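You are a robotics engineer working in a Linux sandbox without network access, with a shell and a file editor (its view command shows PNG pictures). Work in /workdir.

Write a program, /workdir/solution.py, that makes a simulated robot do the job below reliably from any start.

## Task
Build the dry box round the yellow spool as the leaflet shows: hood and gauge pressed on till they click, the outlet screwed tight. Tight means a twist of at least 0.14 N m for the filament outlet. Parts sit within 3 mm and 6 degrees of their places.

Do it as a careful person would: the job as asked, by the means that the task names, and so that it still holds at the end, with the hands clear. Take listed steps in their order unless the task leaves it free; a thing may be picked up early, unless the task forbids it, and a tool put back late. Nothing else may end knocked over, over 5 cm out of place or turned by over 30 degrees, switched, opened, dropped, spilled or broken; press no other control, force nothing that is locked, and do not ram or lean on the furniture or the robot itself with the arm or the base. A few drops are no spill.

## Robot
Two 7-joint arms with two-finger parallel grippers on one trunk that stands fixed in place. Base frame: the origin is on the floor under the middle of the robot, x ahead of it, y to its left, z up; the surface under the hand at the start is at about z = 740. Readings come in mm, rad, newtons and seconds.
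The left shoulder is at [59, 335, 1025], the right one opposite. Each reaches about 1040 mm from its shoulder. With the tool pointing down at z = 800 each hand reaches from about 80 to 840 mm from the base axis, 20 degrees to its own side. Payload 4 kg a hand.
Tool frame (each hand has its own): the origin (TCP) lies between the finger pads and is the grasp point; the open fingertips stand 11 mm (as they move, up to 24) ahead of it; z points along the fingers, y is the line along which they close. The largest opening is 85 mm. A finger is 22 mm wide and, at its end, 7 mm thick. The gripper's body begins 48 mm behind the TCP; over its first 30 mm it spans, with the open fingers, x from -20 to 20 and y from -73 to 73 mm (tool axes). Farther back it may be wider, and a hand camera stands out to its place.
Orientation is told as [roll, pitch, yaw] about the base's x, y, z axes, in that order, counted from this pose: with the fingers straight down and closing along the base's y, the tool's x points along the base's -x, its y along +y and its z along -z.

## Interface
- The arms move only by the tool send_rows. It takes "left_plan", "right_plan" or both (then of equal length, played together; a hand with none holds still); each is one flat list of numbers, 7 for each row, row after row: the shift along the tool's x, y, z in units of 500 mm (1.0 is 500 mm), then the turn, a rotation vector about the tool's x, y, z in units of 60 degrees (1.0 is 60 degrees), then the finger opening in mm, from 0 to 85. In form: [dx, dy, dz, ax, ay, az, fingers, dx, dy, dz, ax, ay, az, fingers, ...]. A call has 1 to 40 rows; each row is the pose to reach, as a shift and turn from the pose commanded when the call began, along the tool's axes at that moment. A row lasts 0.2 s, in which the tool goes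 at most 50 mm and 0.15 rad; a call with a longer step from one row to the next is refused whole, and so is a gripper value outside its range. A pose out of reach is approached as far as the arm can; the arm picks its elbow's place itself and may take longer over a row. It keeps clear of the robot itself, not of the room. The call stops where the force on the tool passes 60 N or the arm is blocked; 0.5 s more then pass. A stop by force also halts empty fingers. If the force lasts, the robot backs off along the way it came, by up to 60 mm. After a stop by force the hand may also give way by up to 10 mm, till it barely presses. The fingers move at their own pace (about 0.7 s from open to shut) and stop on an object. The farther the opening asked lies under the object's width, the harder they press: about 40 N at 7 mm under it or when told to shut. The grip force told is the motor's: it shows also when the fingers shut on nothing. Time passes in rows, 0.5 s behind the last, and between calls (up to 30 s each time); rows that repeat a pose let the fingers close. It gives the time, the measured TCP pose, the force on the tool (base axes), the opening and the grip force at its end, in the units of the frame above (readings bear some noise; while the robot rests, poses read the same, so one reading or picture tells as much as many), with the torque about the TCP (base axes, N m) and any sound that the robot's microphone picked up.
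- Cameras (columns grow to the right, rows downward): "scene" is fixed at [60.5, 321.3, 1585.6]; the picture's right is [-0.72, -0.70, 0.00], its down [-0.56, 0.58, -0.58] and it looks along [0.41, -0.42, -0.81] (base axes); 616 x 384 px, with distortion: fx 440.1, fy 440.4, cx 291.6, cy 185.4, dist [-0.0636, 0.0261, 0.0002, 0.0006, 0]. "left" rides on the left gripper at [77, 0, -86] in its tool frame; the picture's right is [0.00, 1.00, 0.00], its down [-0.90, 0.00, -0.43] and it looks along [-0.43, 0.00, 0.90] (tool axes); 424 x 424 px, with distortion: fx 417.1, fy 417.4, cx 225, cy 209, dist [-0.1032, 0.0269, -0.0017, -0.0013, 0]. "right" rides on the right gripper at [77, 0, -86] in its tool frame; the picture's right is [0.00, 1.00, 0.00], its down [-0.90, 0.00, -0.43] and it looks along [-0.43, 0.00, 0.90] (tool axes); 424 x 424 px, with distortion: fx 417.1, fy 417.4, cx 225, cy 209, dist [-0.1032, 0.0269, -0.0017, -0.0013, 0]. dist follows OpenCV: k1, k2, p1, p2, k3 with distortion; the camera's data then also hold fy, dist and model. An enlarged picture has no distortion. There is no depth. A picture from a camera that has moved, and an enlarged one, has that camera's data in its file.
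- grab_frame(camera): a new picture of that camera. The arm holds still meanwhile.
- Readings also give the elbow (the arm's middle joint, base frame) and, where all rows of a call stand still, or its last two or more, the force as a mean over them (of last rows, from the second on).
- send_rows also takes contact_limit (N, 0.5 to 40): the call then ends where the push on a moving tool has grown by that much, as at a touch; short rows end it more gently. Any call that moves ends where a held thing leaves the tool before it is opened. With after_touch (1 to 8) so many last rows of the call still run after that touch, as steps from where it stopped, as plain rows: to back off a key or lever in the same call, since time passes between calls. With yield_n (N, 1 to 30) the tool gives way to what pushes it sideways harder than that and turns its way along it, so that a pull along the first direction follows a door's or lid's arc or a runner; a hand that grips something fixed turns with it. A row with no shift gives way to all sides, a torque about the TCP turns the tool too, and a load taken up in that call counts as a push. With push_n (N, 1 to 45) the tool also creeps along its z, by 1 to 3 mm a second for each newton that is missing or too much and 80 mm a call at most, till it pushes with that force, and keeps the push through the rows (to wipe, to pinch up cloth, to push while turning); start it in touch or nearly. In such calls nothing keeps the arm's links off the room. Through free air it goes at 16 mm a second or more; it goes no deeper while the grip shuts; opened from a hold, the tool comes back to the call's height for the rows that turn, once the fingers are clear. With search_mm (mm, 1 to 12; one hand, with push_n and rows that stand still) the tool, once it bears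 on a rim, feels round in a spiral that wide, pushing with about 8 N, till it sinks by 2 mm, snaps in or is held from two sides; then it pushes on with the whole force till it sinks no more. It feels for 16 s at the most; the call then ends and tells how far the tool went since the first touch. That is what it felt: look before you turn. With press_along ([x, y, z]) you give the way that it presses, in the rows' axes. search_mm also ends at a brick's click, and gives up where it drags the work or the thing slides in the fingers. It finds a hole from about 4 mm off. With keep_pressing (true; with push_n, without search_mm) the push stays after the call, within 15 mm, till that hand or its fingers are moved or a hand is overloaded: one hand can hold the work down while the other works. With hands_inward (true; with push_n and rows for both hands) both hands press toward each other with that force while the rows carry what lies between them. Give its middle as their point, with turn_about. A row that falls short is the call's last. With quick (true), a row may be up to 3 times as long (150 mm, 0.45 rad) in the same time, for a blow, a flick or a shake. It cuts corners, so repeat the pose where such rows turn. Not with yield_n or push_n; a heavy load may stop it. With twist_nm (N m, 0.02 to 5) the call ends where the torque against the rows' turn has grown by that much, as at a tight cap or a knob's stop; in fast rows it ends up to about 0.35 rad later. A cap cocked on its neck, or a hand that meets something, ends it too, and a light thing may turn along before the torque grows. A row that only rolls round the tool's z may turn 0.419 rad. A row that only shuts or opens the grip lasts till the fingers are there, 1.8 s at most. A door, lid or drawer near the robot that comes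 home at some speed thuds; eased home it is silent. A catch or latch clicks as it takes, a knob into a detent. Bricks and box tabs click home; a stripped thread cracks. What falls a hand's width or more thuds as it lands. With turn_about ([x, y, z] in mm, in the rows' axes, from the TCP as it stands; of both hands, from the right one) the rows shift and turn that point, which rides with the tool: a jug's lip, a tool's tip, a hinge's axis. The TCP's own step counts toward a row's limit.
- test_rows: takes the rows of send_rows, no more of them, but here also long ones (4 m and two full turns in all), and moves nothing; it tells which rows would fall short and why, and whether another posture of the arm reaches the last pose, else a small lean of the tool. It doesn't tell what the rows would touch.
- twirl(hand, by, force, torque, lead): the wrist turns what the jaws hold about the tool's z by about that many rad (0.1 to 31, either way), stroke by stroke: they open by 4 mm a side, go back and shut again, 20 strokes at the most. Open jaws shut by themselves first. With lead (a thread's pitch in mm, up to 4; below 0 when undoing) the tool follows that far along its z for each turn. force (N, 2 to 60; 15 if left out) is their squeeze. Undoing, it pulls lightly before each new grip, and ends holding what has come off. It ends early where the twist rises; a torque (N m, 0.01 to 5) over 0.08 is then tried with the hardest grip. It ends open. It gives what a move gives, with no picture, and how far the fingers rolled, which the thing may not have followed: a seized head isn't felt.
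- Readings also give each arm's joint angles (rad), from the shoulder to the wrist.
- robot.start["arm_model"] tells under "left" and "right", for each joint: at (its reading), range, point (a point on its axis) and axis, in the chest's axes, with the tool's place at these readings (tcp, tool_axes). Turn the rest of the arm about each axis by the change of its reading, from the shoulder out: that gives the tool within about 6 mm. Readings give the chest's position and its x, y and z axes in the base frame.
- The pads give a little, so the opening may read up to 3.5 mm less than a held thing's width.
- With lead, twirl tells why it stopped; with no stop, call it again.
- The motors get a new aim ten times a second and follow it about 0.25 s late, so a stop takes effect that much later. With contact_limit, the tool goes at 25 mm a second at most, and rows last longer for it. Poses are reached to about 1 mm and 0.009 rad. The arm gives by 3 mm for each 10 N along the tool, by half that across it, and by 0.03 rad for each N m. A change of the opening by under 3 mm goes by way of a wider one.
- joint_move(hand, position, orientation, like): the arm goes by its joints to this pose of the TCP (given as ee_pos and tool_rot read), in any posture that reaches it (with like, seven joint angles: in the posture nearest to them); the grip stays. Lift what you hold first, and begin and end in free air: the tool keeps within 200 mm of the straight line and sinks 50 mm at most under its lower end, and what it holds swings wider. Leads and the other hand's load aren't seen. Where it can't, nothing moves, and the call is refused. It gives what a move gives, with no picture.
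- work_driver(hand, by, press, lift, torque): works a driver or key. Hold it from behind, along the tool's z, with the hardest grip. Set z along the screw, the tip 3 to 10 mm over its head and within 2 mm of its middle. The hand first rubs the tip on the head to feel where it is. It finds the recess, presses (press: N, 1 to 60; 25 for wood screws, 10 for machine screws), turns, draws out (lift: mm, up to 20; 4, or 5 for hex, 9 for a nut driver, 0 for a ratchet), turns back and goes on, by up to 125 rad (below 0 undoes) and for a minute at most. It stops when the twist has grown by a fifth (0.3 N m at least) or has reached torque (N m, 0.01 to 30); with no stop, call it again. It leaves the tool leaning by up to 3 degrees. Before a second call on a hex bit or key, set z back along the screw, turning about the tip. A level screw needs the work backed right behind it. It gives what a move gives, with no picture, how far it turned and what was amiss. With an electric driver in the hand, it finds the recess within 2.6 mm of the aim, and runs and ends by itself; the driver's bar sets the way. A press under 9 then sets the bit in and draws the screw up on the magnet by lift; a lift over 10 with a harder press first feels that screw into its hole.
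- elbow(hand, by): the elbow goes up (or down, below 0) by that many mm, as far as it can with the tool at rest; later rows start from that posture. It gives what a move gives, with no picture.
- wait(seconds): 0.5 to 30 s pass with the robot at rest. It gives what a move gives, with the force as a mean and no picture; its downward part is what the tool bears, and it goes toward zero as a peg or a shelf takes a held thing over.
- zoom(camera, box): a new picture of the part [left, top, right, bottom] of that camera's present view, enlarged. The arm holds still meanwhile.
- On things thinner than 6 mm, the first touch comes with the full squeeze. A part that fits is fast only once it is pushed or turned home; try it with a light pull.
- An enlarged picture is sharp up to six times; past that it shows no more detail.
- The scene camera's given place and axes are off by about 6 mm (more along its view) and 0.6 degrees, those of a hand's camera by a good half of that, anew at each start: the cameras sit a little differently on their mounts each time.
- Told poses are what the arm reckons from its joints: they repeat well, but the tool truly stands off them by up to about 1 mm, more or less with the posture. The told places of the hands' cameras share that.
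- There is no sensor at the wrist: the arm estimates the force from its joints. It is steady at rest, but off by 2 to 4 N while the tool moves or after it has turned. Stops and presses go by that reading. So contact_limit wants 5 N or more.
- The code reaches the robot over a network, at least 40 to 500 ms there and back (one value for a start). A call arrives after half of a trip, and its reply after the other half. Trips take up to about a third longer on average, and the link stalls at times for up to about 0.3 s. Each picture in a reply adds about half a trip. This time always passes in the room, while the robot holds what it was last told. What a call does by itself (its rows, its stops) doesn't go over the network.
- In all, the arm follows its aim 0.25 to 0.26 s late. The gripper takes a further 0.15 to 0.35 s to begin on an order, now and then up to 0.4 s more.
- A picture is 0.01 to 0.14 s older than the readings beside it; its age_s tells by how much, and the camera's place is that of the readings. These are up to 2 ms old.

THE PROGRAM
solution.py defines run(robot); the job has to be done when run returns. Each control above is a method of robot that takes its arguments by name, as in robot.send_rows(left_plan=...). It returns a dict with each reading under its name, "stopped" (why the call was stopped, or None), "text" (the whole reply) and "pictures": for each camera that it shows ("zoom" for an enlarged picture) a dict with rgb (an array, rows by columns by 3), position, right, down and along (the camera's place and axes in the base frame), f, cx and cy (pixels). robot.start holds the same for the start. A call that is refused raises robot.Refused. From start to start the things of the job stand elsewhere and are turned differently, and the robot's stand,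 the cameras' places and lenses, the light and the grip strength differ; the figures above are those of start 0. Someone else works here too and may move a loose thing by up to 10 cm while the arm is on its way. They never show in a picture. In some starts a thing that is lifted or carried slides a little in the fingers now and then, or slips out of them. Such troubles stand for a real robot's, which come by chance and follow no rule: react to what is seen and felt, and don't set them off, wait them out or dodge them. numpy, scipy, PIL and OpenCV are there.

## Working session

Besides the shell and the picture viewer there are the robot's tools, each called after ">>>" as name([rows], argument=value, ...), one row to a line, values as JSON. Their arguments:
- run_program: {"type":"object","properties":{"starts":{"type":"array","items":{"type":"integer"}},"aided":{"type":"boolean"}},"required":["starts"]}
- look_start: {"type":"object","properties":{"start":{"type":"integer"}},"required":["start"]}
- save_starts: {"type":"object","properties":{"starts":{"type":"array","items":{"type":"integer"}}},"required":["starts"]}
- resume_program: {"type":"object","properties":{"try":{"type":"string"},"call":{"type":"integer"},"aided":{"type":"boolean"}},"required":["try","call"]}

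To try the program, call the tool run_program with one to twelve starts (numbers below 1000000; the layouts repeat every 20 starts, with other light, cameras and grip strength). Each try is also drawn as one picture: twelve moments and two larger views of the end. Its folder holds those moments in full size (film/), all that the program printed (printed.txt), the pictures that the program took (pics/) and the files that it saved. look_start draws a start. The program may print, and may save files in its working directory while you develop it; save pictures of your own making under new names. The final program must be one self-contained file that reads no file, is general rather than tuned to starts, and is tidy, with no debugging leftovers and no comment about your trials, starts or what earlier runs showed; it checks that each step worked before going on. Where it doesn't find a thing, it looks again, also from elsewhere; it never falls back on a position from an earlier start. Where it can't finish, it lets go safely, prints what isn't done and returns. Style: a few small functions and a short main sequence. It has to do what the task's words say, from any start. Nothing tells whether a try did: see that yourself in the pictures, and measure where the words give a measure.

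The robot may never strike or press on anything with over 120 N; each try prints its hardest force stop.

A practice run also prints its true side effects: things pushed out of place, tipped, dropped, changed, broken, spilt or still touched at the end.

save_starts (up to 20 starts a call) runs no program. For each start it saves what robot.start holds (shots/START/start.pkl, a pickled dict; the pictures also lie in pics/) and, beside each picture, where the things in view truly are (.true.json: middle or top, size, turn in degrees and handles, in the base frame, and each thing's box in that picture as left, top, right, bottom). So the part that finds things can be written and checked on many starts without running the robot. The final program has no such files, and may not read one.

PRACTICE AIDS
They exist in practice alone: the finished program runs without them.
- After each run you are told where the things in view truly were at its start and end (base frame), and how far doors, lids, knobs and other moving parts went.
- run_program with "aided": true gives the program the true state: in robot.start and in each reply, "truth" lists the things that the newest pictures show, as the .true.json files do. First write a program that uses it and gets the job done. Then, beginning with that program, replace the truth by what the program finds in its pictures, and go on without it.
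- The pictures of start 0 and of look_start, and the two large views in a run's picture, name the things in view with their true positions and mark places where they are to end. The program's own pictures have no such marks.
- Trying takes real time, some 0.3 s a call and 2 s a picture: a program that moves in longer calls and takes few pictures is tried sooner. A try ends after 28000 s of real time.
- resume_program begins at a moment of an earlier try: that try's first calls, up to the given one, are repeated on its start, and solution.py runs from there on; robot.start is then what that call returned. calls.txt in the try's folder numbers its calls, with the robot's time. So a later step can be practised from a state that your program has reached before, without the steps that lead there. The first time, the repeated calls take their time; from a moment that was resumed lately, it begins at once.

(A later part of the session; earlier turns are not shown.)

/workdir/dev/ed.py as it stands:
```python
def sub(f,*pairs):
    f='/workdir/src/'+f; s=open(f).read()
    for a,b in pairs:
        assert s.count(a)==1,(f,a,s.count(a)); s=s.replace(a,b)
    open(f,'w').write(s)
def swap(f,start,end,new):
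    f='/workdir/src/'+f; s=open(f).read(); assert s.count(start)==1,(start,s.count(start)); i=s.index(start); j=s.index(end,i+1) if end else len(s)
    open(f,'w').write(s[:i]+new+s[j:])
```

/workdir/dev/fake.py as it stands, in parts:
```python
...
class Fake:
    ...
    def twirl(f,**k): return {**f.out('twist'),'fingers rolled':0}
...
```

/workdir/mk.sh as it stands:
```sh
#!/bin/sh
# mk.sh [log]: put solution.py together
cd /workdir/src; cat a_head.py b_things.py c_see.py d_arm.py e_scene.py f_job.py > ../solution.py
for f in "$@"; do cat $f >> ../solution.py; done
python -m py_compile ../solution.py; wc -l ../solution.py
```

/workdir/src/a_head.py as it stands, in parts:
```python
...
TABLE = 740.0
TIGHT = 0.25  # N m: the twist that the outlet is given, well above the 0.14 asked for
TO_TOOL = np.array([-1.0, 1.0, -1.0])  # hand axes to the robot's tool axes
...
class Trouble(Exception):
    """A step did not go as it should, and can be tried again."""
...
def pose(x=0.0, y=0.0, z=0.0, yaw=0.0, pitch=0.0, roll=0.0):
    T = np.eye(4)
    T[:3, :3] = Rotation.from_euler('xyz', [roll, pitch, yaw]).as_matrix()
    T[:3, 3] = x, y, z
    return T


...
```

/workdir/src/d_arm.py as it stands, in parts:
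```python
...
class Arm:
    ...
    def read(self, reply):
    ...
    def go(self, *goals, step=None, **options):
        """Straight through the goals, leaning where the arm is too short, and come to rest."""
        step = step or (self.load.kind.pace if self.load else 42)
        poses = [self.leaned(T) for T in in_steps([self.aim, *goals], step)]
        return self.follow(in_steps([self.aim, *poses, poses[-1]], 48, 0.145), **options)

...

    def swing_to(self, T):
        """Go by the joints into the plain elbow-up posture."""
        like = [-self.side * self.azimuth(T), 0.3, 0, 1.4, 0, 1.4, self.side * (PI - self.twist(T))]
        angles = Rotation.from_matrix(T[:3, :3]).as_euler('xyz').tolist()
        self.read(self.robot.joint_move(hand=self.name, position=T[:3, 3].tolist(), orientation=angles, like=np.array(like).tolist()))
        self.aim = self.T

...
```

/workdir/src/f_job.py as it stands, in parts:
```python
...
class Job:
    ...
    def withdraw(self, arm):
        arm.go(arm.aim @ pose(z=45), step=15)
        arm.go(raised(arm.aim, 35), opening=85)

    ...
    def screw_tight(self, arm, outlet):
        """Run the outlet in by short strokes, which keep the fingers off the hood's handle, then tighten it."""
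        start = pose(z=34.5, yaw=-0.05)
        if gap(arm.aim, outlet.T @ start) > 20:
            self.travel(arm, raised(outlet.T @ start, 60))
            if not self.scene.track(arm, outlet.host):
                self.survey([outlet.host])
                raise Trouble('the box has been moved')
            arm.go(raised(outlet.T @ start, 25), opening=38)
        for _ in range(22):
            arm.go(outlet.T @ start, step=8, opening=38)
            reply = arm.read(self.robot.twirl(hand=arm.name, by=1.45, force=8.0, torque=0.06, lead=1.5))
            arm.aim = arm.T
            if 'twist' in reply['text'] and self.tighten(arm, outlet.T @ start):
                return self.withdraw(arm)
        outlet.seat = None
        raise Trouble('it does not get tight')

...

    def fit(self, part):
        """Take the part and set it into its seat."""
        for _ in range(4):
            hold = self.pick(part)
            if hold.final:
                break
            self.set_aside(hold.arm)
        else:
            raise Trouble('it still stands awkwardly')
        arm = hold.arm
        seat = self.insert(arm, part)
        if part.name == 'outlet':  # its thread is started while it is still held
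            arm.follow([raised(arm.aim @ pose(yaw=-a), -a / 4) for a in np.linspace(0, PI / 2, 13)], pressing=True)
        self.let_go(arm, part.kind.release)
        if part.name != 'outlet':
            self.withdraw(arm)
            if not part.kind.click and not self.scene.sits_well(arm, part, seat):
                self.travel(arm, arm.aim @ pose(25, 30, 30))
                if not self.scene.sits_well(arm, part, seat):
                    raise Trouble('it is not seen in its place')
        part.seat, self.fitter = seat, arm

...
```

>>> resume_program(try="038_start21", call=272, aided=true)

```text
start 21: the program ran to its end; ended at 651 s after 18 calls; force stops 0; side effects: none; picture: runs/044_start21/film.png
truly, at the start (base frame, mm): dry box base middle [433.0, -3.0, 760.0], turned -98.0 degrees; spool roller middle [348.0, 153.0, 753.0], turned -79.0 degrees; spool roller middle [352.0, 285.0, 753.0], turned -95.0 degrees; desiccant pod middle [432.0, -282.0, 749.0], turned -86.0 degrees; small filament spool middle [590.0, 192.0, 817.0], turned -13.0 degrees; dry box hood middle [551.0, -147.0, 840.0], turned 93.0 degrees; humidity gauge middle [345.0, -260.0, 749.0], turned -96.0 degrees; filament outlet middle [335.0, 48.0, 754.0], turned 71.0 degrees; spool chock middle [590.0, 192.0, 753.0], turned -13.0 degrees; dry box leaflet middle [813.0, -94.0, 873.0], turned -93.0 degrees; outlet stand middle [325.0, -30.0, 747.0], turned -90.0 degrees; red motor lead middle [449.0, -450.0, 743.0]; red plug middle [325.0, -424.0, 746.0], turned 90.0 degrees
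truly, at the end (base frame, mm): dry box base middle [428.0, -1.0, 760.0], turned -103.0 degrees; spool roller middle [438.0, 40.0, 774.0], turned -103.0 degrees; spool roller middle [419.0, -42.0, 774.0], turned 77.0 degrees; small filament spool middle [428.0, -1.0, 842.0], turned -103.0 degrees; dry box hood middle [428.0, -1.0, 850.0], turned 77.0 degrees; humidity gauge middle [416.0, -49.0, 931.0], turned -79.0 degrees; filament outlet middle [440.0, 52.0, 936.0], turned 179.0 degrees; outlet stand middle [325.0, -30.0, 747.0], turned -90.0 degrees; spool chock middle [590.0, 192.0, 753.0], turned -13.0 degrees; red plug middle [325.0, -476.0, 746.0], turned 90.0 degrees; green plug middle [361.0, -619.0, 746.0], turned 0.0 degrees; red plug middle [325.0, -424.0, 746.0], turned 90.0 degrees; red motor lead middle [449.0, -450.0, 743.0]; green plug middle [309.0, -619.0, 746.0], turned 0.0 degrees; stepper driver unit middle [460.0, -715.0, 757.0], turned -90.0 degrees; dry box leaflet middle [813.0, -94.0, 873.0], turned -93.0 degrees
1.45 0.06 ['time: 595.8', 'fingers rolled: 0.733', 'strokes: 2', 'stopped: the twist at the wrist rose to the torque asked for'] 0.192 [(' hood', 850.0, 81.0), ('utlet', 936.0, -158.0)]
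0.1 0.2 ['time: 602.7', 'fingers rolled: 0.105', 'strokes: 1'] 0.095 [(' hood', 850.0, 81.0), ('utlet', 936.0, -163.0)]
0.1 0.2 ['time: 609.3', 'fingers rolled: 0.105', 'strokes: 1'] 0.098 [(' hood', 850.0, 81.0), ('utlet', 936.0, -168.0)]
0.1 0.2 ['time: 623.0', 'fingers rolled: 0.0', 'strokes: 2', 'stopped: the twist at the wrist rose to the torque asked for'] 0.081 [(' hood', 850.0, 81.0), ('utlet', 936.0, -174.0)]
0.1 0.2 ['time: 636.4', 'fingers rolled: 0.0', 'strokes: 2', 'stopped: the twist at the wrist rose to the torque asked for'] 0.043 [(' hood', 850.0, 80.0), ('utlet', 936.0, -178.0)]
0.1 0.2 ['time: 649.6', 'fingers rolled: 0.0', 'strokes: 2', 'stopped: the twist at the wrist rose to the torque asked for'] 0.035 [(' hood', 850.0, 77.0), ('utlet', 936.0, 179.0)]
```

```bash
cd /workdir/dev; python - <<'E'
from ed import *
swap('f_job.py',"        for _ in range(22):\n            arm.go(outlet.T @ start","    def fit(self",'''        for _ in range(22):
            if arm.stroke(outlet.T @ start, 1.45, 0.06) and any(arm.stroke(outlet.T @ start, 0.1, TIGHT) for _ in range(8)):
                return self.withdraw(arm)
        outlet.seat = None
        raise Trouble('it does not get tight')

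''')
sub('f_job.py',('''"""Run the outlet in by short strokes, which keep the fingers off the hood's handle, then tighten it."""''',
 '''"""Run the outlet in by quarter turns, which keep the fingers off the hood's handle, then tighten it little by little."""'''))
sub('a_head.py',("TIGHT = 0.25 ","TIGHT = 0.2 "))
sub('d_arm.py',("""    def swing_to(self, T):""","""    def stroke(self, start, by, torque):
        \"\"\"Turn what stands between the fingers, beginning at this pose. Tells whether the twist has risen to the torque.\"\"\"
        self.go(start, step=8, opening=38)
        reply = self.read(self.robot.twirl(hand=self.name, by=by, force=8.0, torque=torque, lead=1.5))
        self.aim = self.T
        return 'twist' in reply['text']

    def swing_to(self, T):"""))
E
cd ..; sed -n '/PICK roller/,/PICK spool/p' runs/038_start16/log.txt | grep -n -A14 "left the tool" | head -40 | cut -c1-150;  grep -A8 "PRINT.*left the tool" runs/038_start32/log.txt | cut -c1-150; grep -A4 "PRINT.*left the tool" runs/038_start34/log.txt | cut -c1-150; grep -h "left the tool" runs/038*/log.txt | grep -v PRINT | sed 's/\[.*\] / /' 
```

```text
3:  91  138.9        send_rows ['stopped in row 16 (right hand): the held thing left the tool; the commanded pose is now the measured one'] [416.0, 52
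4:  91  138.9 PRINT Trouble with the roller: stopped in row 16 (right hand): the held thing left the tool
5-  98  149.8    examine roller 0.98 [254 -10 753] yaw 160 tilt 0 ERR [-0.4 -1.  -0. ] -0.1 truetilt 90
6-  98  149.8 SURVEY done
7-  98  149.8 PRINT Trouble with the roller: no hand can take it
8- 101  163.9    examine roller 0.91 [254  -9 753] yaw 160 tilt 0 ERR [ 0.2  0.  -0. ] -0.1 truetilt 90
9- 103  165.7    examine roller 0.96 [254  -9 753] yaw 160 tilt 0 ERR [ 0.2 -0.1  0. ] -0.0 truetilt 90
10- 103  165.7 PICK roller left [254.  -9. 772.] twist 0.7 lean 0.0 cost 15 True
11- 108  172.4    grip 0.77 [ -0.4  -0.  -32.2] lean [0. 0.] w 20.0  [-0.1  0.1  0.4] -0.0 truetilt 90
12- 110  176.7    grip 0.87 [ -0.4  -0.  -32.2] lean [0. 0.] w 20.0  [ 0.  -0.3  0.5] 3.7 truetilt 91
13- 111  176.7    track base True 0.66 [419  11 760] yaw 94 tilt 0 ERR [ 0.1 -0.  -0. ] -0.0 truetilt 0
14- 113  178.5    grip 0.83 [ -0.5  -0.  -32.2] lean [-0.  0.] w 20.0  [-0.7  0.4 -0.2] 1.0 truetilt 90
15- 122  190.9   LOWER roller True proud 0.4 F 8.73 lag [ 0.6 -0.4  5. ] stretch 459
16- 127  196.4    track base True 0.70 [419  11 760] yaw 94 tilt 0 ERR [-0.1  0.1 -0. ] -0.1 truetilt 0
17- 128  196.4 SITS roller True 0.91 [ 1.2 -0.5  0. ] [416  53 774] yaw 4 tilt 0 ERR [-1.  1.  0.] -0.1 truetilt 90
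18- 130  200.3    examine roller 0.96 [307 104 753] yaw 28 tilt 0 ERR [-0.8 -0.6  0. ] 0.2 truetilt 90
 259  412.2 PRINT Trouble with the outlet: stopped in row 14 (right hand): the held thing left the tool
 265  419.5    examine outlet 0.98 [ 505 -125  756] yaw -122 tilt 41 ERR [-0.7 -0.4  3.1]  truetilt 42
 267  425.3    examine outlet 0.96 [ 506 -125  756] yaw -123 tilt 41 ERR [-0.2 -0.3  3.1]  truetilt 42
 267  425.3 PICK outlet right [ 506. -126.  776.] twist 2.14 lean 0.0 cost 162 False
 272  435.3    grip 0.39 [ -8.9   0.  -31. ] lean [ 0.1 40.8] w 25.6  [-0.6  0.3  2.5]  truetilt 42
 274  438.4    grip 0.50 [ -9.6   0.3 -31. ] lean [ 0.1 40.8] w 25.6  [-1.6  0.7  3.1]  truetilt 1
 279  445.5   LOWER outlet True proud 1.0 F 6.34 lag [ 0.4 -0.2  2. ] stretch 630
 285  454.0    examine outlet 0.91 [ 497 -179  754] yaw 151 tilt 0 ERR [-0.8 -0.  -0. ]  truetilt 0
 287  455.9    examine outlet 0.95 [ 497 -178  754] yaw 149 tilt 0 ERR [-0.9  0.5  0. ]  truetilt 0
  60  108.3 PRINT Trouble with the pod: stopped in row 8 (left hand): the held thing left the tool
  68  129.7    examine pod 0.71 [ 358 -188  749] yaw 0 tilt 0 ERR [-0.  -1.5  0. ]  truetilt 0
  70  129.7    examine pod 0.99 [ 357 -188  749] yaw -3 tilt 0 ERR [-0.9 -0.8  0. ]  truetilt 0
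  74  152.1    examine pod 0.98 [ 358 -188  749] yaw -3 tilt 0 ERR [ 0.2 -0.7  0. ]  truetilt 0
  76  156.9    examine pod 0.99 [ 358 -188  749] yaw -4 tilt 0 ERR [-0.1 -0.6  0. ]  truetilt 0
--
  82  170.3 PRINT Trouble with the pod: stopped in row 13 (left hand): the held thing left the tool
  89  191.3    examine pod 0.24 [340 -84 762] yaw -172 tilt 81 ERR [-9.7  7.5 13.3]  truetilt 0
  91  191.3    examine pod 0.97 [349 -92 749] yaw -173 tilt 3 ERR [-0.8 -0.4 -0.4]  truetilt 0
  93  197.2    examine pod 0.97 [349 -92 749] yaw -165 tilt 3 ERR [-0.6 -0.5 -0.4]  truetilt 0
  95  202.5    examine pod 0.96 [350 -92 749] yaw -171 tilt 3 ERR [-0.3  0.  -0.4]  truetilt 0
  91  138.9        send_rows  [416.0, 52.8, 831.7]
 140  223.8        send_rows  [544.6, -93.8, 1012.7]
 259  412.2        send_rows  [509.3, -117.1, 896.7]
  60  108.3        send_rows  [348.8, -141.7, 850.8]
  82  170.3        send_rows  [380.8, -46.0, 787.2]
```

```bash
cd /workdir; ./mk.sh z_log.py
```

```text
1296 ../solution.py
```

>>> run_program(starts=[3,42,43,45,46,47,48,49,55,57,58,59], aided=true)

```text
start 3: the program ran to its end; ended at 743 s after 374 calls; force stops 0; side effects: none; picture: runs/045_start3/film.png
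truly, at the start (base frame, mm): dry box base middle [605.0, -83.0, 760.0], turned -78.0 degrees; spool roller middle [357.0, 205.0, 753.0], turned -128.0 degrees; spool roller middle [454.0, 196.0, 753.0], turned -100.0 degrees; desiccant pod middle [501.0, 112.0, 749.0], turned 90.0 degrees; small filament spool middle [554.0, 290.0, 817.0], turned -6.0 degrees; dry box hood middle [484.0, -151.0, 840.0], turned 87.0 degrees; humidity gauge middle [363.0, -163.0, 749.0], turned -130.0 degrees; filament outlet middle [439.0, 316.0, 754.0], turned -119.0 degrees; spool chock middle [554.0, 290.0, 753.0], turned -6.0 degrees; red motor lead middle [499.0, -400.0, 743.0]; outlet stand middle [375.0, 20.0, 747.0], turned -90.0 degrees; red plug middle [375.0, -374.0, 746.0], turned 90.0 degrees; dry box leaflet middle [828.0, -30.0, 873.0], turned -101.0 degrees; red plug middle [375.0, -426.0, 746.0], turned 90.0 degrees
truly, at the end (base frame, mm): dry box base middle [605.0, -82.0, 760.0], turned -78.0 degrees; spool roller middle [596.0, -41.0, 774.0], turned -78.0 degrees; spool roller middle [613.0, -124.0, 774.0], turned -78.0 degrees; desiccant pod middle [605.0, -81.0, 759.0], turned -50.0 degrees; small filament spool middle [604.0, -82.0, 842.0], turned -78.0 degrees; dry box hood middle [605.0, -82.0, 850.0], turned 102.0 degrees; humidity gauge middle [615.0, -131.0, 931.0], turned -134.0 degrees; filament outlet middle [594.0, -29.0, 936.0], turned -116.0 degrees; green plug middle [359.0, -569.0, 746.0], turned 0.0 degrees; green plug middle [411.0, -569.0, 746.0], turned 0.0 degrees; red plug middle [375.0, -426.0, 746.0], turned 90.0 degrees; stepper driver unit middle [510.0, -665.0, 757.0], turned -90.0 degrees; red motor lead middle [499.0, -400.0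, 743.0]; green motor lead middle [385.0, -694.0, 743.0]; motor test rig middle [610.0, -665.0, 776.0], turned -90.0 degrees
Trouble with the pod: stopped in row 26 (right hand): the held thing left the tool
Trouble with the pod: no hand can take it
Trouble with the spool: it does not go into its place
Trouble with the hood: it slid in the fingers
The dry box is built.
real 1250 pics 92

start 42: the program ran to its end; ended at 615 s after 302 calls; force stops 0; side effects: none; picture: runs/045_start42/film.png
truly, at the start (base frame, mm): dry box base middle [519.0, -28.0, 760.0], turned -93.0 degrees; spool roller middle [365.0, 57.0, 753.0], turned -106.0 degrees; spool roller middle [524.0, 233.0, 753.0], turned -63.0 degrees; desiccant pod middle [669.0, -34.0, 749.0], turned -88.0 degrees; small filament spool middle [595.0, 139.0, 817.0], turned -18.0 degrees; dry box hood middle [514.0, -245.0, 840.0], turned -100.0 degrees; humidity gauge middle [410.0, -263.0, 749.0], turned -172.0 degrees; filament outlet middle [433.0, -17.0, 754.0], turned -174.0 degrees; spool chock middle [595.0, 139.0, 753.0], turned -18.0 degrees; outlet stand middle [375.0, -80.0, 747.0], turned -90.0 degrees; dry box leaflet middle [844.0, -42.0, 873.0], turned -83.0 degrees; red motor lead middle [499.0, -500.0, 743.0]; red plug middle [375.0, -474.0, 746.0], turned 90.0 degrees
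truly, at the end (base frame, mm): spool roller middle [521.0, 14.0, 774.0], turned -93.0 degrees; small filament spool middle [518.0, -28.0, 842.0], turned -93.0 degrees; dry box hood middle [519.0, -28.0, 850.0], turned -93.0 degrees; filament outlet middle [516.0, -82.0, 936.0], turned 158.0 degrees; red plug middle [375.0, -526.0, 746.0], turned 90.0 degrees; red plug middle [375.0, -474.0, 746.0], turned 90.0 degrees; red motor lead middle [499.0, -500.0, 743.0]; green plug middle [359.0, -669.0, 746.0], turned 0.0 degrees; green plug middle [411.0, -669.0, 746.0], turned 0.0 degrees; stepper driver unit middle [510.0, -765.0, 757.0], turned -90.0 degrees
The dry box is built.
real 1078 pics 76

start 43: the program ran to its end; ended at 556 s after 272 calls; force stops 0; side effects: none; picture: runs/045_start43/film.png
truly, at the start (base frame, mm): dry box base middle [605.0, -83.0, 760.0], turned -78.0 degrees; spool roller middle [357.0, 205.0, 753.0], turned -128.0 degrees; spool roller middle [454.0, 196.0, 753.0], turned -100.0 degrees; desiccant pod middle [501.0, 112.0, 749.0], turned 90.0 degrees; small filament spool middle [554.0, 290.0, 817.0], turned -6.0 degrees; dry box hood middle [484.0, -151.0, 840.0], turned 87.0 degrees; humidity gauge middle [362.0, -163.0, 749.0], turned -130.0 degrees; filament outlet middle [440.0, 316.0, 754.0], turned -119.0 degrees; spool chock middle [554.0, 290.0, 753.0], turned -6.0 degrees; red motor lead middle [499.0, -400.0, 743.0]; red plug middle [375.0, -374.0, 746.0], turned 90.0 degrees; outlet stand middle [375.0, 20.0, 747.0], turned -90.0 degrees; red plug middle [375.0, -426.0, 746.0], turned 90.0 degrees; dry box leaflet middle [828.0, -31.0, 873.0], turned -101.0 degrees
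truly, at the end (base frame, mm): dry box base middle [605.0, -82.0, 760.0], turned -78.0 degrees; spool roller middle [597.0, -41.0, 774.0], turned -78.0 degrees; spool roller middle [614.0, -124.0, 774.0], turned -78.0 degrees; desiccant pod middle [605.0, -82.0, 759.0], turned -45.0 degrees; small filament spool middle [605.0, -83.0, 842.0], turned -82.0 degrees; dry box hood middle [605.0, -82.0, 850.0], turned 102.0 degrees; humidity gauge middle [616.0, -131.0, 931.0], turned -132.0 degrees; filament outlet middle [594.0, -30.0, 936.0], turned -116.0 degrees; green plug middle [359.0, -570.0, 746.0], turned 0.0 degrees; green plug middle [411.0, -570.0, 746.0], turned 0.0 degrees; red plug middle [375.0, -426.0, 746.0], turned 90.0 degrees; stepper driver unit middle [510.0, -665.0, 757.0], turned -90.0 degrees; red motor lead middle [499.0, -400.0, 743.0]; green motor lead middle [385.0, -694.0, 743.0]; motor test rig middle [610.0, -665.0, 776.0], turned -90.0 degrees
The dry box is built.
real 988 pics 68

start 45: the program ran to its end; ended at 593 s after 291 calls; force stops 0; side effects: none; picture: runs/045_start45/film.png
truly, at the start (base frame, mm): dry box base middle [588.0, -30.0, 760.0], turned 81.0 degrees; spool roller middle [355.0, 73.0, 753.0], turned -125.0 degrees; spool roller middle [469.0, 128.0, 753.0], turned -65.0 degrees; desiccant pod middle [451.0, 36.0, 749.0], turned -152.0 degrees; small filament spool middle [578.0, 248.0, 817.0], turned -30.0 degrees; dry box hood middle [640.0, -319.0, 840.0], turned 114.0 degrees; humidity gauge middle [362.0, -270.0, 749.0], turned 61.0 degrees; filament outlet middle [434.0, -300.0, 754.0], turned 166.0 degrees; spool chock middle [578.0, 248.0, 753.0], turned -30.0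 degrees; red motor lead middle [449.0, -450.0, 743.0]; red plug middle [325.0, -424.0, 746.0], turned 90.0 degrees; outlet stand middle [325.0, -30.0, 747.0], turned -90.0 degrees; red plug middle [325.0, -476.0, 746.0], turned 90.0 degrees; dry box leaflet middle [800.0, 41.0, 873.0], turned -82.0 degrees
truly, at the end (base frame, mm): dry box base middle [587.0, -30.0, 760.0], turned 81.0 degrees; spool roller middle [594.0, 12.0, 774.0], turned -99.0 degrees; spool roller middle [581.0, -72.0, 774.0], turned -99.0 degrees; desiccant pod middle [588.0, -30.0, 759.0], turned -115.0 degrees; small filament spool middle [587.0, -30.0, 842.0], turned -99.0 degrees; dry box hood middle [587.0, -30.0, 850.0], turned -99.0 degrees; humidity gauge middle [595.0, 19.0, 931.0], turned 89.0 degrees; filament outlet middle [579.0, -83.0, 936.0], turned -76.0 degrees; red plug middle [325.0, -476.0, 746.0], turned 90.0 degrees; green plug middle [361.0, -619.0, 746.0], turned 0.0 degrees; red motor lead middle [449.0, -450.0, 743.0]; red plug middle [325.0, -424.0, 746.0], turned 90.0 degrees; green plug middle [309.0, -619.0, 746.0], turned 0.0 degrees; stepper driver unit middle [460.0, -715.0, 757.0], turned -90.0 degrees; green motor lead middle [335.0, -744.0, 743.0]; motor test rig middle [560.0, -715.0, 776.0], turned -90.0 degrees
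The dry box is built.
real 1041 pics 78

start 46: the program ran to its end; ended at 628 s after 306 calls; force stops 0; side effects: none; picture: runs/045_start46/film.png
truly, at the start (base frame, mm): dry box base middle [504.0, 13.0, 760.0], turned -71.0 degrees; spool roller middle [387.0, 232.0, 753.0], turned -67.0 degrees; spool roller middle [314.0, 307.0, 753.0], turned -111.0 degrees; desiccant pod middle [379.0, 90.0, 749.0], turned 29.0 degrees; small filament spool middle [515.0, 300.0, 817.0], turned -47.0 degrees; dry box hood middle [366.0, -137.0, 840.0], turned -93.0 degrees; humidity gauge middle [274.0, -70.0, 749.0], turned 150.0 degrees; filament outlet middle [453.0, -189.0, 754.0], turned -57.0 degrees; spool chock middle [515.0, 300.0, 753.0], turned -47.0 degrees; dry box leaflet middle [748.0, 134.0, 873.0], turned -96.0 degrees; outlet stand middle [275.0, 20.0, 747.0], turned -90.0 degrees; red motor lead middle [399.0, -400.0, 743.0]; red plug middle [275.0, -374.0, 746.0], turned 90.0 degrees
truly, at the end (base frame, mm): dry box base middle [504.0, 13.0, 760.0], turned -71.0 degrees; spool roller middle [491.0, 53.0, 774.0], turned -71.0 degrees; desiccant pod middle [504.0, 14.0, 759.0], turned 16.0 degrees; small filament spool middle [504.0, 13.0, 842.0], turned -71.0 degrees; dry box hood middle [504.0, 13.0, 850.0], turned -71.0 degrees; humidity gauge middle [488.0, 60.0, 931.0], turned 135.0 degrees; filament outlet middle [522.0, -38.0, 936.0], turned -13.0 degrees; green plug middle [311.0, -569.0, 746.0], turned 0.0 degrees; stepper driver unit middle [410.0, -665.0, 757.0], turned -90.0 degrees; red motor lead middle [399.0, -400.0, 743.0]; green plug middle [259.0, -569.0, 746.0], turned 0.0 degrees; red plug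 middle [275.0, -426.0, 746.0], turned 90.0 degrees; motor test rig middle [510.0, -665.0, 776.0], turned -90.0 degrees; red plug middle [275.0, -374.0, 746.0], turned 90.0 degrees; green motor lead middle [285.0, -694.0, 743.0]; spool chock middle [515.0, 300.0, 753.0], turned -47.0 degrees
Trouble with the gauge: stopped in row 10 (right hand): the held thing left the tool
The dry box is built.
real 1091 pics 85

start 47: the program ran to its end; ended at 670 s after 298 calls; force stops 0; side effects: none; picture: runs/045_start47/film.png
truly, at the start (base frame, mm): dry box base middle [551.0, 34.0, 760.0], turned -83.0 degrees; spool roller middle [417.0, 112.0, 753.0], turned -98.0 degrees; spool roller middle [527.0, 297.0, 753.0], turned -106.0 degrees; desiccant pod middle [650.0, -162.0, 749.0], turned -143.0 degrees; small filament spool middle [641.0, 253.0, 817.0], turned -52.0 degrees; dry box hood middle [608.0, -283.0, 840.0], turned -150.0 degrees; humidity gauge middle [436.0, 36.0, 749.0], turned -45.0 degrees; filament outlet middle [673.0, -77.0, 754.0], turned 126.0 degrees; outlet stand middle [425.0, -30.0, 747.0], turned -90.0 degrees; spool chock middle [641.0, 253.0, 753.0], turned -52.0 degrees; dry box leaflet middle [856.0, 10.0, 873.0], turned -89.0 degrees; red plug middle [425.0, -424.0, 746.0], turned 90.0 degrees
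truly, at the end (base frame, mm): dry box base middle [552.0, 34.0, 760.0], turned -83.0 degrees; spool roller middle [556.0, -9.0, 774.0], turned -83.0 degrees; spool roller middle [547.0, 76.0, 774.0], turned 97.0 degrees; small filament spool middle [551.0, 34.0, 842.0], turned -83.0 degrees; dry box hood middle [552.0, 34.0, 850.0], turned -83.0 degrees; humidity gauge middle [546.0, 83.0, 931.0], turned 1.0 degrees; filament outlet middle [558.0, -20.0, 936.0], turned -11.0 degrees; red plug middle [425.0, -476.0, 746.0], turned 90.0 degrees; green plug middle [409.0, -620.0, 746.0], turned 0.0 degrees; red plug middle [425.0, -424.0, 746.0], turned 90.0 degrees; green plug middle [461.0, -620.0, 746.0], turned 0.0 degrees; red motor lead middle [549.0, -450.0, 743.0]; green motor lead middle [435.0, -744.0, 743.0]; stepper driver unit middle [560.0, -715.0, 757.0], turned -90.0 degrees
Trouble with the roller: the fingers missed it
The dry box is built.
real 1145 pics 79

start 48: the program ran to its end; ended at 567 s after 278 calls; force stops 0; side effects: none; picture: runs/045_start48/film.png
truly, at the start (base frame, mm): dry box base middle [588.0, 0.0, 760.0], turned -73.0 degrees; spool roller middle [413.0, 34.0, 753.0], turned -61.0 degrees; spool roller middle [499.0, 266.0, 753.0], turned -111.0 degrees; desiccant pod middle [466.0, -138.0, 749.0], turned 128.0 degrees; small filament spool middle [613.0, 246.0, 817.0], turned -48.0 degrees; dry box hood middle [637.0, -293.0, 840.0], turned 16.0 degrees; humidity gauge middle [611.0, -167.0, 749.0], turned 130.0 degrees; filament outlet middle [717.0, 139.0, 754.0], turned -129.0 degrees; outlet stand middle [425.0, -30.0, 747.0], turned -90.0 degrees; spool chock middle [613.0, 246.0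, 753.0], turned -48.0 degrees
truly, at the end (base frame, mm): dry box base middle [588.0, 0.0, 760.0], turned -73.0 degrees; spool roller middle [600.0, -41.0, 774.0], turned 107.0 degrees; small filament spool middle [588.0, 0.0, 842.0], turned -73.0 degrees; dry box hood middle [588.0, 0.0, 850.0], turned 107.0 degrees; filament outlet middle [572.0, 52.0, 936.0], turned -34.0 degrees; red plug middle [425.0, -476.0, 746.0], turned 90.0 degrees; green plug middle [409.0, -620.0, 746.0], turned 0.0 degrees; red plug middle [425.0, -424.0, 746.0], turned 90.0 degrees; green plug middle [461.0, -620.0, 746.0], turned 0.0 degrees; red motor lead middle [549.0, -450.0, 743.0]; green motor lead middle [435.0, -744.0, 743.0]; stepper driver unit middle [560.0, -715.0, 757.0], turned -90.0 degrees
The dry box is built.
real 987 pics 69

start 49: the program ran to its end; ended at 604 s after 282 calls; force stops 0; side effects: none; picture: runs/045_start49/film.png
truly, at the start (base frame, mm): dry box base middle [393.0, -50.0, 760.0], turned -93.0 degrees; spool roller middle [406.0, 112.0, 753.0], turned -104.0 degrees; spool roller middle [286.0, 202.0, 753.0], turned -86.0 degrees; desiccant pod middle [524.0, -39.0, 749.0], turned 110.0 degrees; small filament spool middle [478.0, 201.0, 817.0], turned -22.0 degrees; dry box hood middle [505.0, -315.0, 840.0], turned 25.0 degrees; humidity gauge middle [303.0, -196.0, 749.0], turned 102.0 degrees; filament outlet middle [490.0, -128.0, 754.0], turned -94.0 degrees; spool chock middle [478.0, 201.0, 753.0], turned -22.0 degrees; outlet stand middle [275.0, -80.0, 747.0], turned -90.0 degrees; dry box leaflet middle [762.0, 57.0, 873.0], turned -88.0 degrees
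truly, at the end (base frame, mm): dry box base middle [393.0, -49.0, 760.0], turned -93.0 degrees; spool roller middle [391.0, -91.0, 774.0], turned -93.0 degrees; small filament spool middle [393.0, -49.0, 842.0], turned -93.0 degrees; dry box hood middle [393.0, -49.0, 850.0], turned 87.0 degrees; humidity gauge middle [390.0, -99.0, 931.0], turned 100.0 degrees; filament outlet middle [396.0, 5.0, 936.0], turned -73.0 degrees; red motor lead middle [399.0, -500.0, 743.0]; red plug middle [275.0, -526.0, 746.0], turned 90.0 degrees; red plug middle [275.0, -474.0, 746.0], turned 90.0 degrees; green plug middle [311.0, -670.0, 746.0], turned 0.0 degrees; green plug middle [259.0, -670.0, 746.0], turned 0.0 degrees; stepper driver unit middle [410.0, -765.0, 757.0], turned -90.0 degrees; motor test rig middle [510.0, -765.0, 776.0], turned -90.0 degrees
The dry box is built.
real 1054 pics 70

start 55: the program ran to its end; ended at 637 s after 285 calls; force stops 0; side effects: none; picture: runs/045_start55/film.png
truly, at the start (base frame, mm): dry box base middle [537.0, 40.0, 760.0], turned 112.0 degrees; spool roller middle [356.0, 100.0, 753.0], turned -58.0 degrees; spool roller middle [399.0, 280.0, 753.0], turned -102.0 degrees; desiccant pod middle [504.0, -132.0, 749.0], turned -75.0 degrees; small filament spool middle [518.0, 247.0, 817.0], turned -49.0 degrees; dry box hood middle [619.0, -237.0, 840.0], turned 18.0 degrees; humidity gauge middle [354.0, -202.0, 749.0], turned 137.0 degrees; filament outlet middle [574.0, -97.0, 754.0], turned 65.0 degrees; spool chock middle [518.0, 247.0, 753.0], turned -49.0 degrees; outlet stand middle [375.0, -30.0, 747.0], turned -90.0 degrees
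truly, at the end (base frame, mm): dry box base middle [537.0, 40.0, 760.0], turned 112.0 degrees; spool roller middle [553.0, 0.0, 774.0], turned -68.0 degrees; spool roller middle [521.0, 79.0, 774.0], turned 112.0 degrees; desiccant pod middle [537.0, 40.0, 759.0], turned -54.0 degrees; small filament spool middle [538.0, 40.0, 842.0], turned -68.0 degrees; dry box hood middle [537.0, 40.0, 850.0], turned 112.0 degrees; humidity gauge middle [556.0, -7.0, 931.0], turned 141.0 degrees; filament outlet middle [517.0, 90.0, 936.0], turned 171.0 degrees; red plug middle [375.0, -476.0, 746.0], turned 90.0 degrees; red plug middle [375.0, -424.0, 746.0], turned 90.0 degrees; green plug middle [359.0, -619.0, 746.0], turned 0.0 degrees; green plug middle [411.0, -619.0, 746.0], turned 0.0 degrees; red motor lead middle [499.0, -450.0, 743.0]; stepper driver unit middle [510.0, -715.0, 757.0], turned -90.0 degrees; green motor lead middle [385.0, -744.0, 743.0]
The dry box is built.
real 1111 pics 73

start 57: the program ran to its end; ended at 638 s after 294 calls; force stops 0; side effects: none; picture: runs/045_start57/film.png
truly, at the start (base frame, mm): dry box base middle [666.0, -148.0, 760.0], turned -92.0 degrees; spool roller middle [388.0, 95.0, 753.0], turned -97.0 degrees; spool roller middle [355.0, 168.0, 753.0], turned -108.0 degrees; desiccant pod middle [367.0, -282.0, 749.0], turned -23.0 degrees; small filament spool middle [520.0, 187.0, 817.0], turned -5.0 degrees; dry box hood middle [522.0, -278.0, 840.0], turned -74.0 degrees; humidity gauge middle [544.0, -98.0, 749.0], turned -167.0 degrees; filament outlet middle [580.0, 37.0, 754.0], turned -153.0 degrees; spool chock middle [520.0, 187.0, 753.0], turned -5.0 degrees; outlet stand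 middle [375.0, -80.0, 747.0], turned -90.0 degrees; red plug middle [375.0, -474.0, 746.0], turned 90.0 degrees; red motor lead middle [499.0, -500.0, 743.0]; dry box leaflet middle [856.0, -50.0, 873.0], turned -85.0 degrees
truly, at the end (base frame, mm): dry box base middle [666.0, -149.0, 760.0], turned -92.0 degrees; spool roller middle [669.0, -106.0, 774.0], turned -92.0 degrees; desiccant pod middle [667.0, -149.0, 759.0], turned -8.0 degrees; small filament spool middle [666.0, -149.0, 841.0], turned -92.0 degrees; dry box hood middle [666.0, -149.0, 850.0], turned -92.0 degrees; humidity gauge middle [668.0, -99.0, 931.0], turned -178.0 degrees; filament outlet middle [665.0, -202.0, 936.0], turned -149.0 degrees; red plug middle [375.0, -526.0, 746.0], turned 90.0 degrees; red plug middle [375.0, -474.0, 746.0], turned 90.0 degrees; red motor lead middle [499.0, -500.0, 743.0]; green plug middle [359.0, -670.0, 746.0], turned 0.0 degrees; green plug middle [411.0, -670.0, 746.0], turned 0.0 degrees; stepper driver unit middle [510.0, -765.0, 757.0], turned -90.0 degrees
Trouble with the roller: stopped in row 22 (right hand): the held thing left the tool
The dry box is built.
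real 1136 pics 79

start 58: the program ran to its end; ended at 793 s after 359 calls; force stops 0; side effects: none; picture: runs/045_start58/film.png
truly, at the start (base frame, mm): dry box base middle [469.0, 27.0, 760.0], turned 112.0 degrees; spool roller middle [341.0, 119.0, 753.0], turned -91.0 degrees; spool roller middle [346.0, 216.0, 753.0], turned -104.0 degrees; desiccant pod middle [303.0, 51.0, 749.0], turned 126.0 degrees; small filament spool middle [538.0, 198.0, 817.0], turned -31.0 degrees; dry box hood middle [382.0, -320.0, 840.0], turned -75.0 degrees; humidity gauge middle [353.0, -173.0, 749.0], turned 137.0 degrees; filament outlet middle [581.0, -30.0, 754.0], turned -165.0 degrees; spool chock middle [538.0, 198.0, 753.0], turned -31.0 degrees; dry box leaflet middle [750.0, -48.0, 873.0], turned -92.0 degrees; outlet stand middle [325.0, -80.0, 747.0], turned -90.0 degrees; red motor lead middle [449.0, -500.0, 743.0]
truly, at the end (base frame, mm): dry box base middle [469.0, 27.0, 760.0], turned 112.0 degrees; spool roller middle [453.0, 67.0, 774.0], turned -68.0 degrees; spool roller middle [485.0, -12.0, 774.0], turned 112.0 degrees; desiccant pod middle [469.0, 27.0, 759.0], turned 87.0 degrees; small filament spool middle [470.0, 27.0, 841.0], turned -68.0 degrees; dry box hood middle [469.0, 27.0, 850.0], turned -68.0 degrees; humidity gauge middle [450.0, 73.0, 931.0], turned 164.0 degrees; filament outlet middle [489.0, -23.0, 936.0], turned 13.0 degrees; red plug middle [325.0, -526.0, 746.0], turned 90.0 degrees; red plug middle [325.0, -474.0, 746.0], turned 90.0 degrees; red motor lead middle [449.0, -500.0, 743.0]; green plug middle [361.0, -669.0, 746.0], turned 0.0 degrees; green plug middle [309.0, -669.0,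 746.0], turned 0.0 degrees; stepper driver unit middle [460.0, -765.0, 757.0], turned -90.0 degrees
Trouble with the gauge: stopped in row 2 (right hand): the held thing left the tool
Trouble with the gauge: no hand can take it
The dry box is built.
real 1281 pics 91

start 59: the program ran to its end; ended at 570 s after 287 calls; force stops 0; side effects: none; picture: runs/045_start59/film.png
truly, at the start (base frame, mm): dry box base middle [560.0, -30.0, 760.0], turned -77.0 degrees; spool roller middle [269.0, 106.0, 753.0], turned -86.0 degrees; spool roller middle [287.0, 222.0, 753.0], turned -86.0 degrees; desiccant pod middle [267.0, -231.0, 749.0], turned -83.0 degrees; small filament spool middle [425.0, 141.0, 817.0], turned -31.0 degrees; dry box hood middle [398.0, -23.0, 840.0], turned -54.0 degrees; humidity gauge middle [398.0, -263.0, 749.0], turned -87.0 degrees; filament outlet middle [475.0, -193.0, 754.0], turned 14.0 degrees; spool chock middle [425.0, 141.0, 753.0], turned -31.0 degrees; dry box leaflet middle [741.0, 3.0, 873.0], turned -88.0 degrees; outlet stand middle [275.0, -80.0, 747.0], turned -90.0 degrees; red motor lead middle [399.0, -500.0, 743.0]; red plug middle [275.0, -474.0, 746.0], turned 90.0 degrees
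truly, at the end (base frame, mm): dry box base middle [560.0, -30.0, 760.0], turned -77.0 degrees; small filament spool middle [562.0, -30.0, 842.0], turned -77.0 degrees; dry box hood middle [560.0, -30.0, 850.0], turned -77.0 degrees; filament outlet middle [573.0, -83.0, 936.0], turned 3.0 degrees; red motor lead middle [399.0, -500.0, 743.0]; red plug middle [275.0, -526.0, 746.0], turned 90.0 degrees; red plug middle [275.0, -474.0, 746.0], turned 90.0 degrees; green plug middle [311.0, -669.0, 746.0], turned 0.0 degrees; green plug middle [259.0, -669.0, 746.0], turned 0.0 degrees; stepper driver unit middle [410.0, -765.0, 757.0], turned -90.0 degrees; motor test rig middle [510.0, -765.0, 776.0], turned -90.0 degrees
The dry box is built.
real 1021 pics 79
```

```bash
cd /workdir; for s in 43 3; do echo == $s; sed -n '/PICK spool/,/PICK gauge/p' runs/045_start$s/log.txt | grep -v "examine\|send_rows" | cut -c1-140; done; grep -h "SITS spool" runs/038*/log.txt runs/045*/log.txt | cut -c13-130
```

```text
== 43
 129  191.8 PICK spool left [554. 290. 875.] twist 3.13 lean 0.0 cost 49 True
 134  199.2    grip 0.55 [   0.8    0.8 -128.2] lean [ 0.3 -0. ] w 43.9  [0.3 0.8 0.8] 0.3 truetilt 90
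 137  210.4    grip 0.55 [   1.1    1.3 -128.2] lean [ 0.6 -0. ] w 43.9  [0.3 0.6 0.7] 0.3 truetilt 96
 138  210.4    track base True 0.77 [606 -83 760] yaw 102 tilt 0 ERR [-0.5 -0.6 -0.1] -0.5 truetilt 0
 140  214.4    grip 0.60 [   0.9    1.4 -128.2] lean [ 0.6 -0. ] w 43.9  [-0.4  1.8  0.1] -0.5 truetilt 91
 146  223.1   LOWER spool True proud 2.3 F 2.06 lag [ 0.1 -1.1  3.2] stretch 709
 151  228.6    track base True 0.33 [605 -84 760] yaw 102 tilt 0 ERR [-1.   0.4 -0. ] 0.3 truetilt 0
 152  228.6 SITS spool True 0.79 [-0.3  2.1 -0. ] [605 -84 842] yaw 102 tilt 0 ERR [-0.2 -0.1  0. ] 4.3 truetilt 92
 157  247.2 PICK hood right [ 485. -147.  943.] twist 1.11 lean 0.0 cost 61 True
 162  254.3    grip 0.76 [  -4.6    0.1 -201.3] lean [0.1 0. ] w 15.8  [-0.8 -1.   0.8] 0.0 truetilt 0
 164  258.8    grip 0.87 [  -4.6    0.5 -201.2] lean [0.2 0.1] w 15.8  [0.  0.  1.4] 0.4 truetilt 0
 165  258.8    track base True 0.55 [607 -84 760] yaw 102 tilt 0 ERR [-1.2 -1.7  0. ] -0.5 truetilt 0
 168  267.2    grip 0.92 [  -4.6    1.  -201.2] lean [0.3 0.1] w 15.8  [-1.   0.   1.6] 0.3 truetilt 0
 177  279.8   LOWER hood True proud 1.4 F 4.08 lag [-0.2  0.2  4.8] stretch 645
 185  292.4 PICK gauge right [ 364. -163.  771.] twist 1.32 lean 0.0 cost 4 True
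== 3
 151  246.2 PICK spool left [553. 290. 875.] twist 3.14 lean 0.0 cost 49 True
 156  254.1    grip 0.59 [  -0.5    0.1 -128. ] lean [ 0.1 -0. ] w 44.1  [-0.5  0.1 -0.1] 1.3 truetilt 90
 159  265.5    grip 0.37 [  -7.7    0.8 -132.5] lean [-0.2 -0. ] w 44.1  [-7.5  1.7  6.2] 0.3 truetilt 96
 160  265.5    track base True 0.74 [604 -83 760] yaw 102 tilt 0 ERR [0.7 1.6 0.2] -0.3 truetilt 0
 162  269.4    grip 0.40 [  -7.8    0.9 -132.4] lean [-0.1 -0. ] w 44.1  [-7.   1.2  6.6] -0.3 truetilt 90
 167  277.0   LOWER spool False proud 8.5 F 6.55 lag [ 0.1 -2.3  6.3] stretch 707
 170  281.5    grip 0.47 [  -7.9    0.9 -132.4] lean [-0.1  0. ] w 44.1  [-7.2  1.7  6.7] -0.4 truetilt 90
 171  281.5    track base True 0.74 [605 -83 760] yaw 102 tilt 0 ERR [0.6 1.2 0.2] -0.3 truetilt 0
 173  285.6    grip 0.39 [  -8.1    0.8 -132.5] lean [-0.2  0. ] w 44.1  [-8.1  0.9  6.7] -0.4 truetilt 90
 178  293.1   LOWER spool False proud 9.2 F 5.9 lag [ 0.4 -2.4  6.2] stretch 625
 181  297.8    grip 0.42 [  -8.3    0.7 -132.4] lean [-0.2  0. ] w 44.1  [-7.3  1.5  7.2] -0.1 truetilt 90
 182  297.8    track base True 0.73 [605 -82 760] yaw 102 tilt 0 ERR [0.9 1.1 0.3] -0.3 truetilt 0
 188  308.6   LOWER spool False proud 8.4 F 4.36 lag [ 0.3 -2.5  5.6] stretch 624
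 191  313.3    grip 0.47 [  -8.6    0.7 -132.4] lean [-0.2  0. ] w 44.1  [-7.5  1.4  6.5] -0.1 truetilt 90
 192  313.3    track base True 0.74 [605 -82 760] yaw 102 tilt 0 ERR [0.6 0.3 0.2] -0.3 truetilt 0
 197  322.6   LOWER spool False proud 10.5 F 6.35 lag [ 0.1 -1.4  4.7] stretch 623
 198  324.0 PRINT Trouble with the spool: it does not go into its place
 202  334.9    grip 0.36 [  -1.     1.  -134.3] lean [0.3 0. ] w 44.1  [-0.2  0.9  4.8] 0.1 truetilt 90
 206  340.8   LOWER spool True proud 4.9 F 10.31 lag [ 0.2 -0.2  5.9] stretch 522
 214  350.0 PICK spool left [552. 289. 875.] twist 3.14 lean 0.0 cost 48 True
 219  357.8    grip 0.52 [   0.1   -0.1 -128.2] lean [-0.1 -0. ] w 44.1  [ 0.8 -0.5  0.1] 0.2 truetilt 90
 222  369.1    grip 0.52 [   0.2   -0.2 -128.3] lean [-0.1 -0. ] w 44.1  [ 0.3  0.3 -0.3] 0.8 truetilt 95
 223  369.1    track base True 0.75 [604 -83 760] yaw 102 tilt 0 ERR [-0.4  0.7  0. ] -0.2 truetilt 0
 225  372.9    grip 0.57 [  -0.2   -0.2 -128.4] lean [-0. -0.] w 44.1  [ 0.4  0.2 -0.9] 0.4 truetilt 90
 232  383.1   LOWER spool True proud -0.7 F 1.23 lag [0.1 0.2 2.7] stretch 706
 237  388.6    track base True 0.35 [604 -82 760] yaw 102 tilt 0 ERR [0.1 1.3 0. ] -0.1 truetilt 0
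 238  388.6 SITS spool True 0.86 [ 0.1  0.1 -0. ] [604 -82 842] yaw 102 tilt 0 ERR [-0.3  0.8  0. ] 0.9 truetilt 90
 243  407.2 PICK hood right [ 484. -147.  943.] twist 1.11 lean 0.0 cost 59 True
 248  414.3    grip 0.46 [  27.8    0.2 -208.6] lean [  0.1 -10.8] w 16.0  [13.4 -0.5 10.1] -0.0 truetilt 0
 252  420.2   LOWER hood False proud 9.6 F 25.12 lag [ 0.4 -2.5  8. ] stretch 548
 256  426.5 PRINT Trouble with the hood: it slid in the fingers
 260  430.0 PICK hood right [ 485. -147.  943.] twist 1.12 lean 0.0 cost 59 True
 265  438.9    grip 0.89 [  -4.8   -0.8 -202.2] lean [-0.2  0.1] w 16.0  [-0.5 -0.1  0.2] 0.1 truetilt 0
 267  442.9    grip 0.90 [  -5.   -1. -202.] lean [-0.3  0.1] w 16.0  [ 0.  -0.1  0.7] -0.2 truetilt 0
 268  442.9    track base True 0.59 [605 -82 760] yaw 102 tilt 0 ERR [-0.6 -0.3  0. ] -0.3 truetilt 0
 271  451.5    grip 0.91 [  -5.1   -1.1 -202. ] lean [-0.3  0.2] w 16.0  [-0.  -0.1  0.7] -0.3 truetilt 0
 280  464.4   LOWER hood True proud 0.6 F 5.11 lag [0.2 0.1 4.1] stretch 646
 288  476.4 PICK gauge right [ 363. -162.  771.] twist 1.35 lean 0.0 cost 4 True
SITS spool True 0.82 [ 0.4 -1.4  0. ] [538  39 842] yaw 112 tilt 0 ERR [-1.  -1.1  0. ] 0.3 truetilt 90
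SITS spool True 0.80 [ 0.4 -1.   0. ] [414  14 842] yaw 97 tilt 0 ERR [-0.7 -0.4  1. ] 0.2 truetilt 90
SITS spool True 0.83 [0.3 0.2 0. ] [434  -3 842] yaw 82 tilt 0 ERR [ 0.  -0.1  0. ] -0.1 truetilt 90
SITS spool True 0.79 [ 0.2  0.  -0. ] [551  28 842] yaw 165 tilt 0 ERR [ 0.3  1.1 -0. ] 0.7 truetilt 90
SITS spool True 0.84 [ 0.3 -0.  -0. ] [552  33 842] yaw 97 tilt 0 ERR [ 1.  -0.7 -0. ] 0.2 truetilt 90
SITS spool True 0.81 [0.4 1.3 0. ] [460 -65 842] yaw -179 tilt 0 ERR [0.6 1.1 0. ] -0.9 truetilt 90
SITS spool True 0.77 [ 0.   0.1 -0. ] [541  89 842] yaw 140 tilt 0 ERR [ 0.3 -0.9 -0. ] 0.0 truetilt 90
SITS spool True 0.79 [ 0.1  0.3 -0. ] [571  -4 842] yaw 174 tilt 0 ERR [-0.3 -0.6  0. ] 0.6 truetilt 90
SITS spool True 0.85 [-0.2 -0.7 -0. ] [ 566 -167  842] yaw 108 tilt 17 ERR [-1.   0.1  1. ] 0.0 truetilt 90
SITS spool True 0.83 [0.3 1.3 0. ] [488 110 842] yaw -154 tilt 0 ERR [ 0.   1.7 -0. ] 0.3 truetilt 90
SITS spool True 0.80 [ 0.1  0.9 -0. ] [588  -1 842] yaw 107 tilt 0 ERR [ 0.7 -0.2 -0. ] -0.1 truetilt 90
SITS spool True 0.86 [ 0.1  0.1 -0. ] [604 -82 842] yaw 102 tilt 0 ERR [-0.3  0.8  0. ] 0.9 truetilt 90
SITS spool True 0.81 [ 0.3 -1.3  0. ] [517 -28 842] yaw 88 tilt 0 ERR [-0.9 -0.3 -0. ] 1.3 truetilt 90
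SITS spool True 0.79 [-0.3  2.1 -0. ] [605 -84 842] yaw 102 tilt 0 ERR [-0.2 -0.1  0. ] 4.3 truetilt 92
SITS spool True 0.80 [0.5 0.6 0. ] [588 -31 842] yaw 81 tilt 0 ERR [ 0.8 -1.  -0. ] -0.0 truetilt 90
SITS spool True 0.85 [ 0.   0.5 -0. ] [504  13 842] yaw 109 tilt 0 ERR [ 0.4 -0.3  0. ] 0.0 truetilt 90
SITS spool True 0.85 [ 0.  -0.6  0. ] [550  34 842] yaw 98 tilt 0 ERR [-0.6 -0.  -0. ] 0.7 truetilt 90
SITS spool True 0.86 [ 0.2 -0.8  0. ] [588  -1 842] yaw 107 tilt 0 ERR [-1.2 -0.5 -0. ] -0.5 truetilt 90
SITS spool True 0.83 [ 0.3  0.4 -0. ] [393 -51 842] yaw 87 tilt 0 ERR [ 0.1 -0.6 -0. ] 0.2 truetilt 90
SITS spool True 0.85 [ 0.1 -0.6 -0. ] [537  39 842] yaw 112 tilt 0 ERR [-0.5 -0.8 -0. ] -0.6 truetilt 90
SITS spool True 0.78 [ 0.2  0.5 -0. ] [ 667 -149  842] yaw 88 tilt 0 ERR [ 0.5 -0.6  1. ] 0.4 truetilt 90
SITS spool True 0.80 [ 0.1  0.5 -0. ] [470  27 842] yaw 111 tilt 0 ERR [ 1.2 -0.  -0. ] -1.4 truetilt 90
SITS spool True 0.85 [-0.1 -1.2 -0. ] [560 -29 842] yaw 103 tilt 0 ERR [-1.   0.8 -0. ] 0.3 truetilt 90
```

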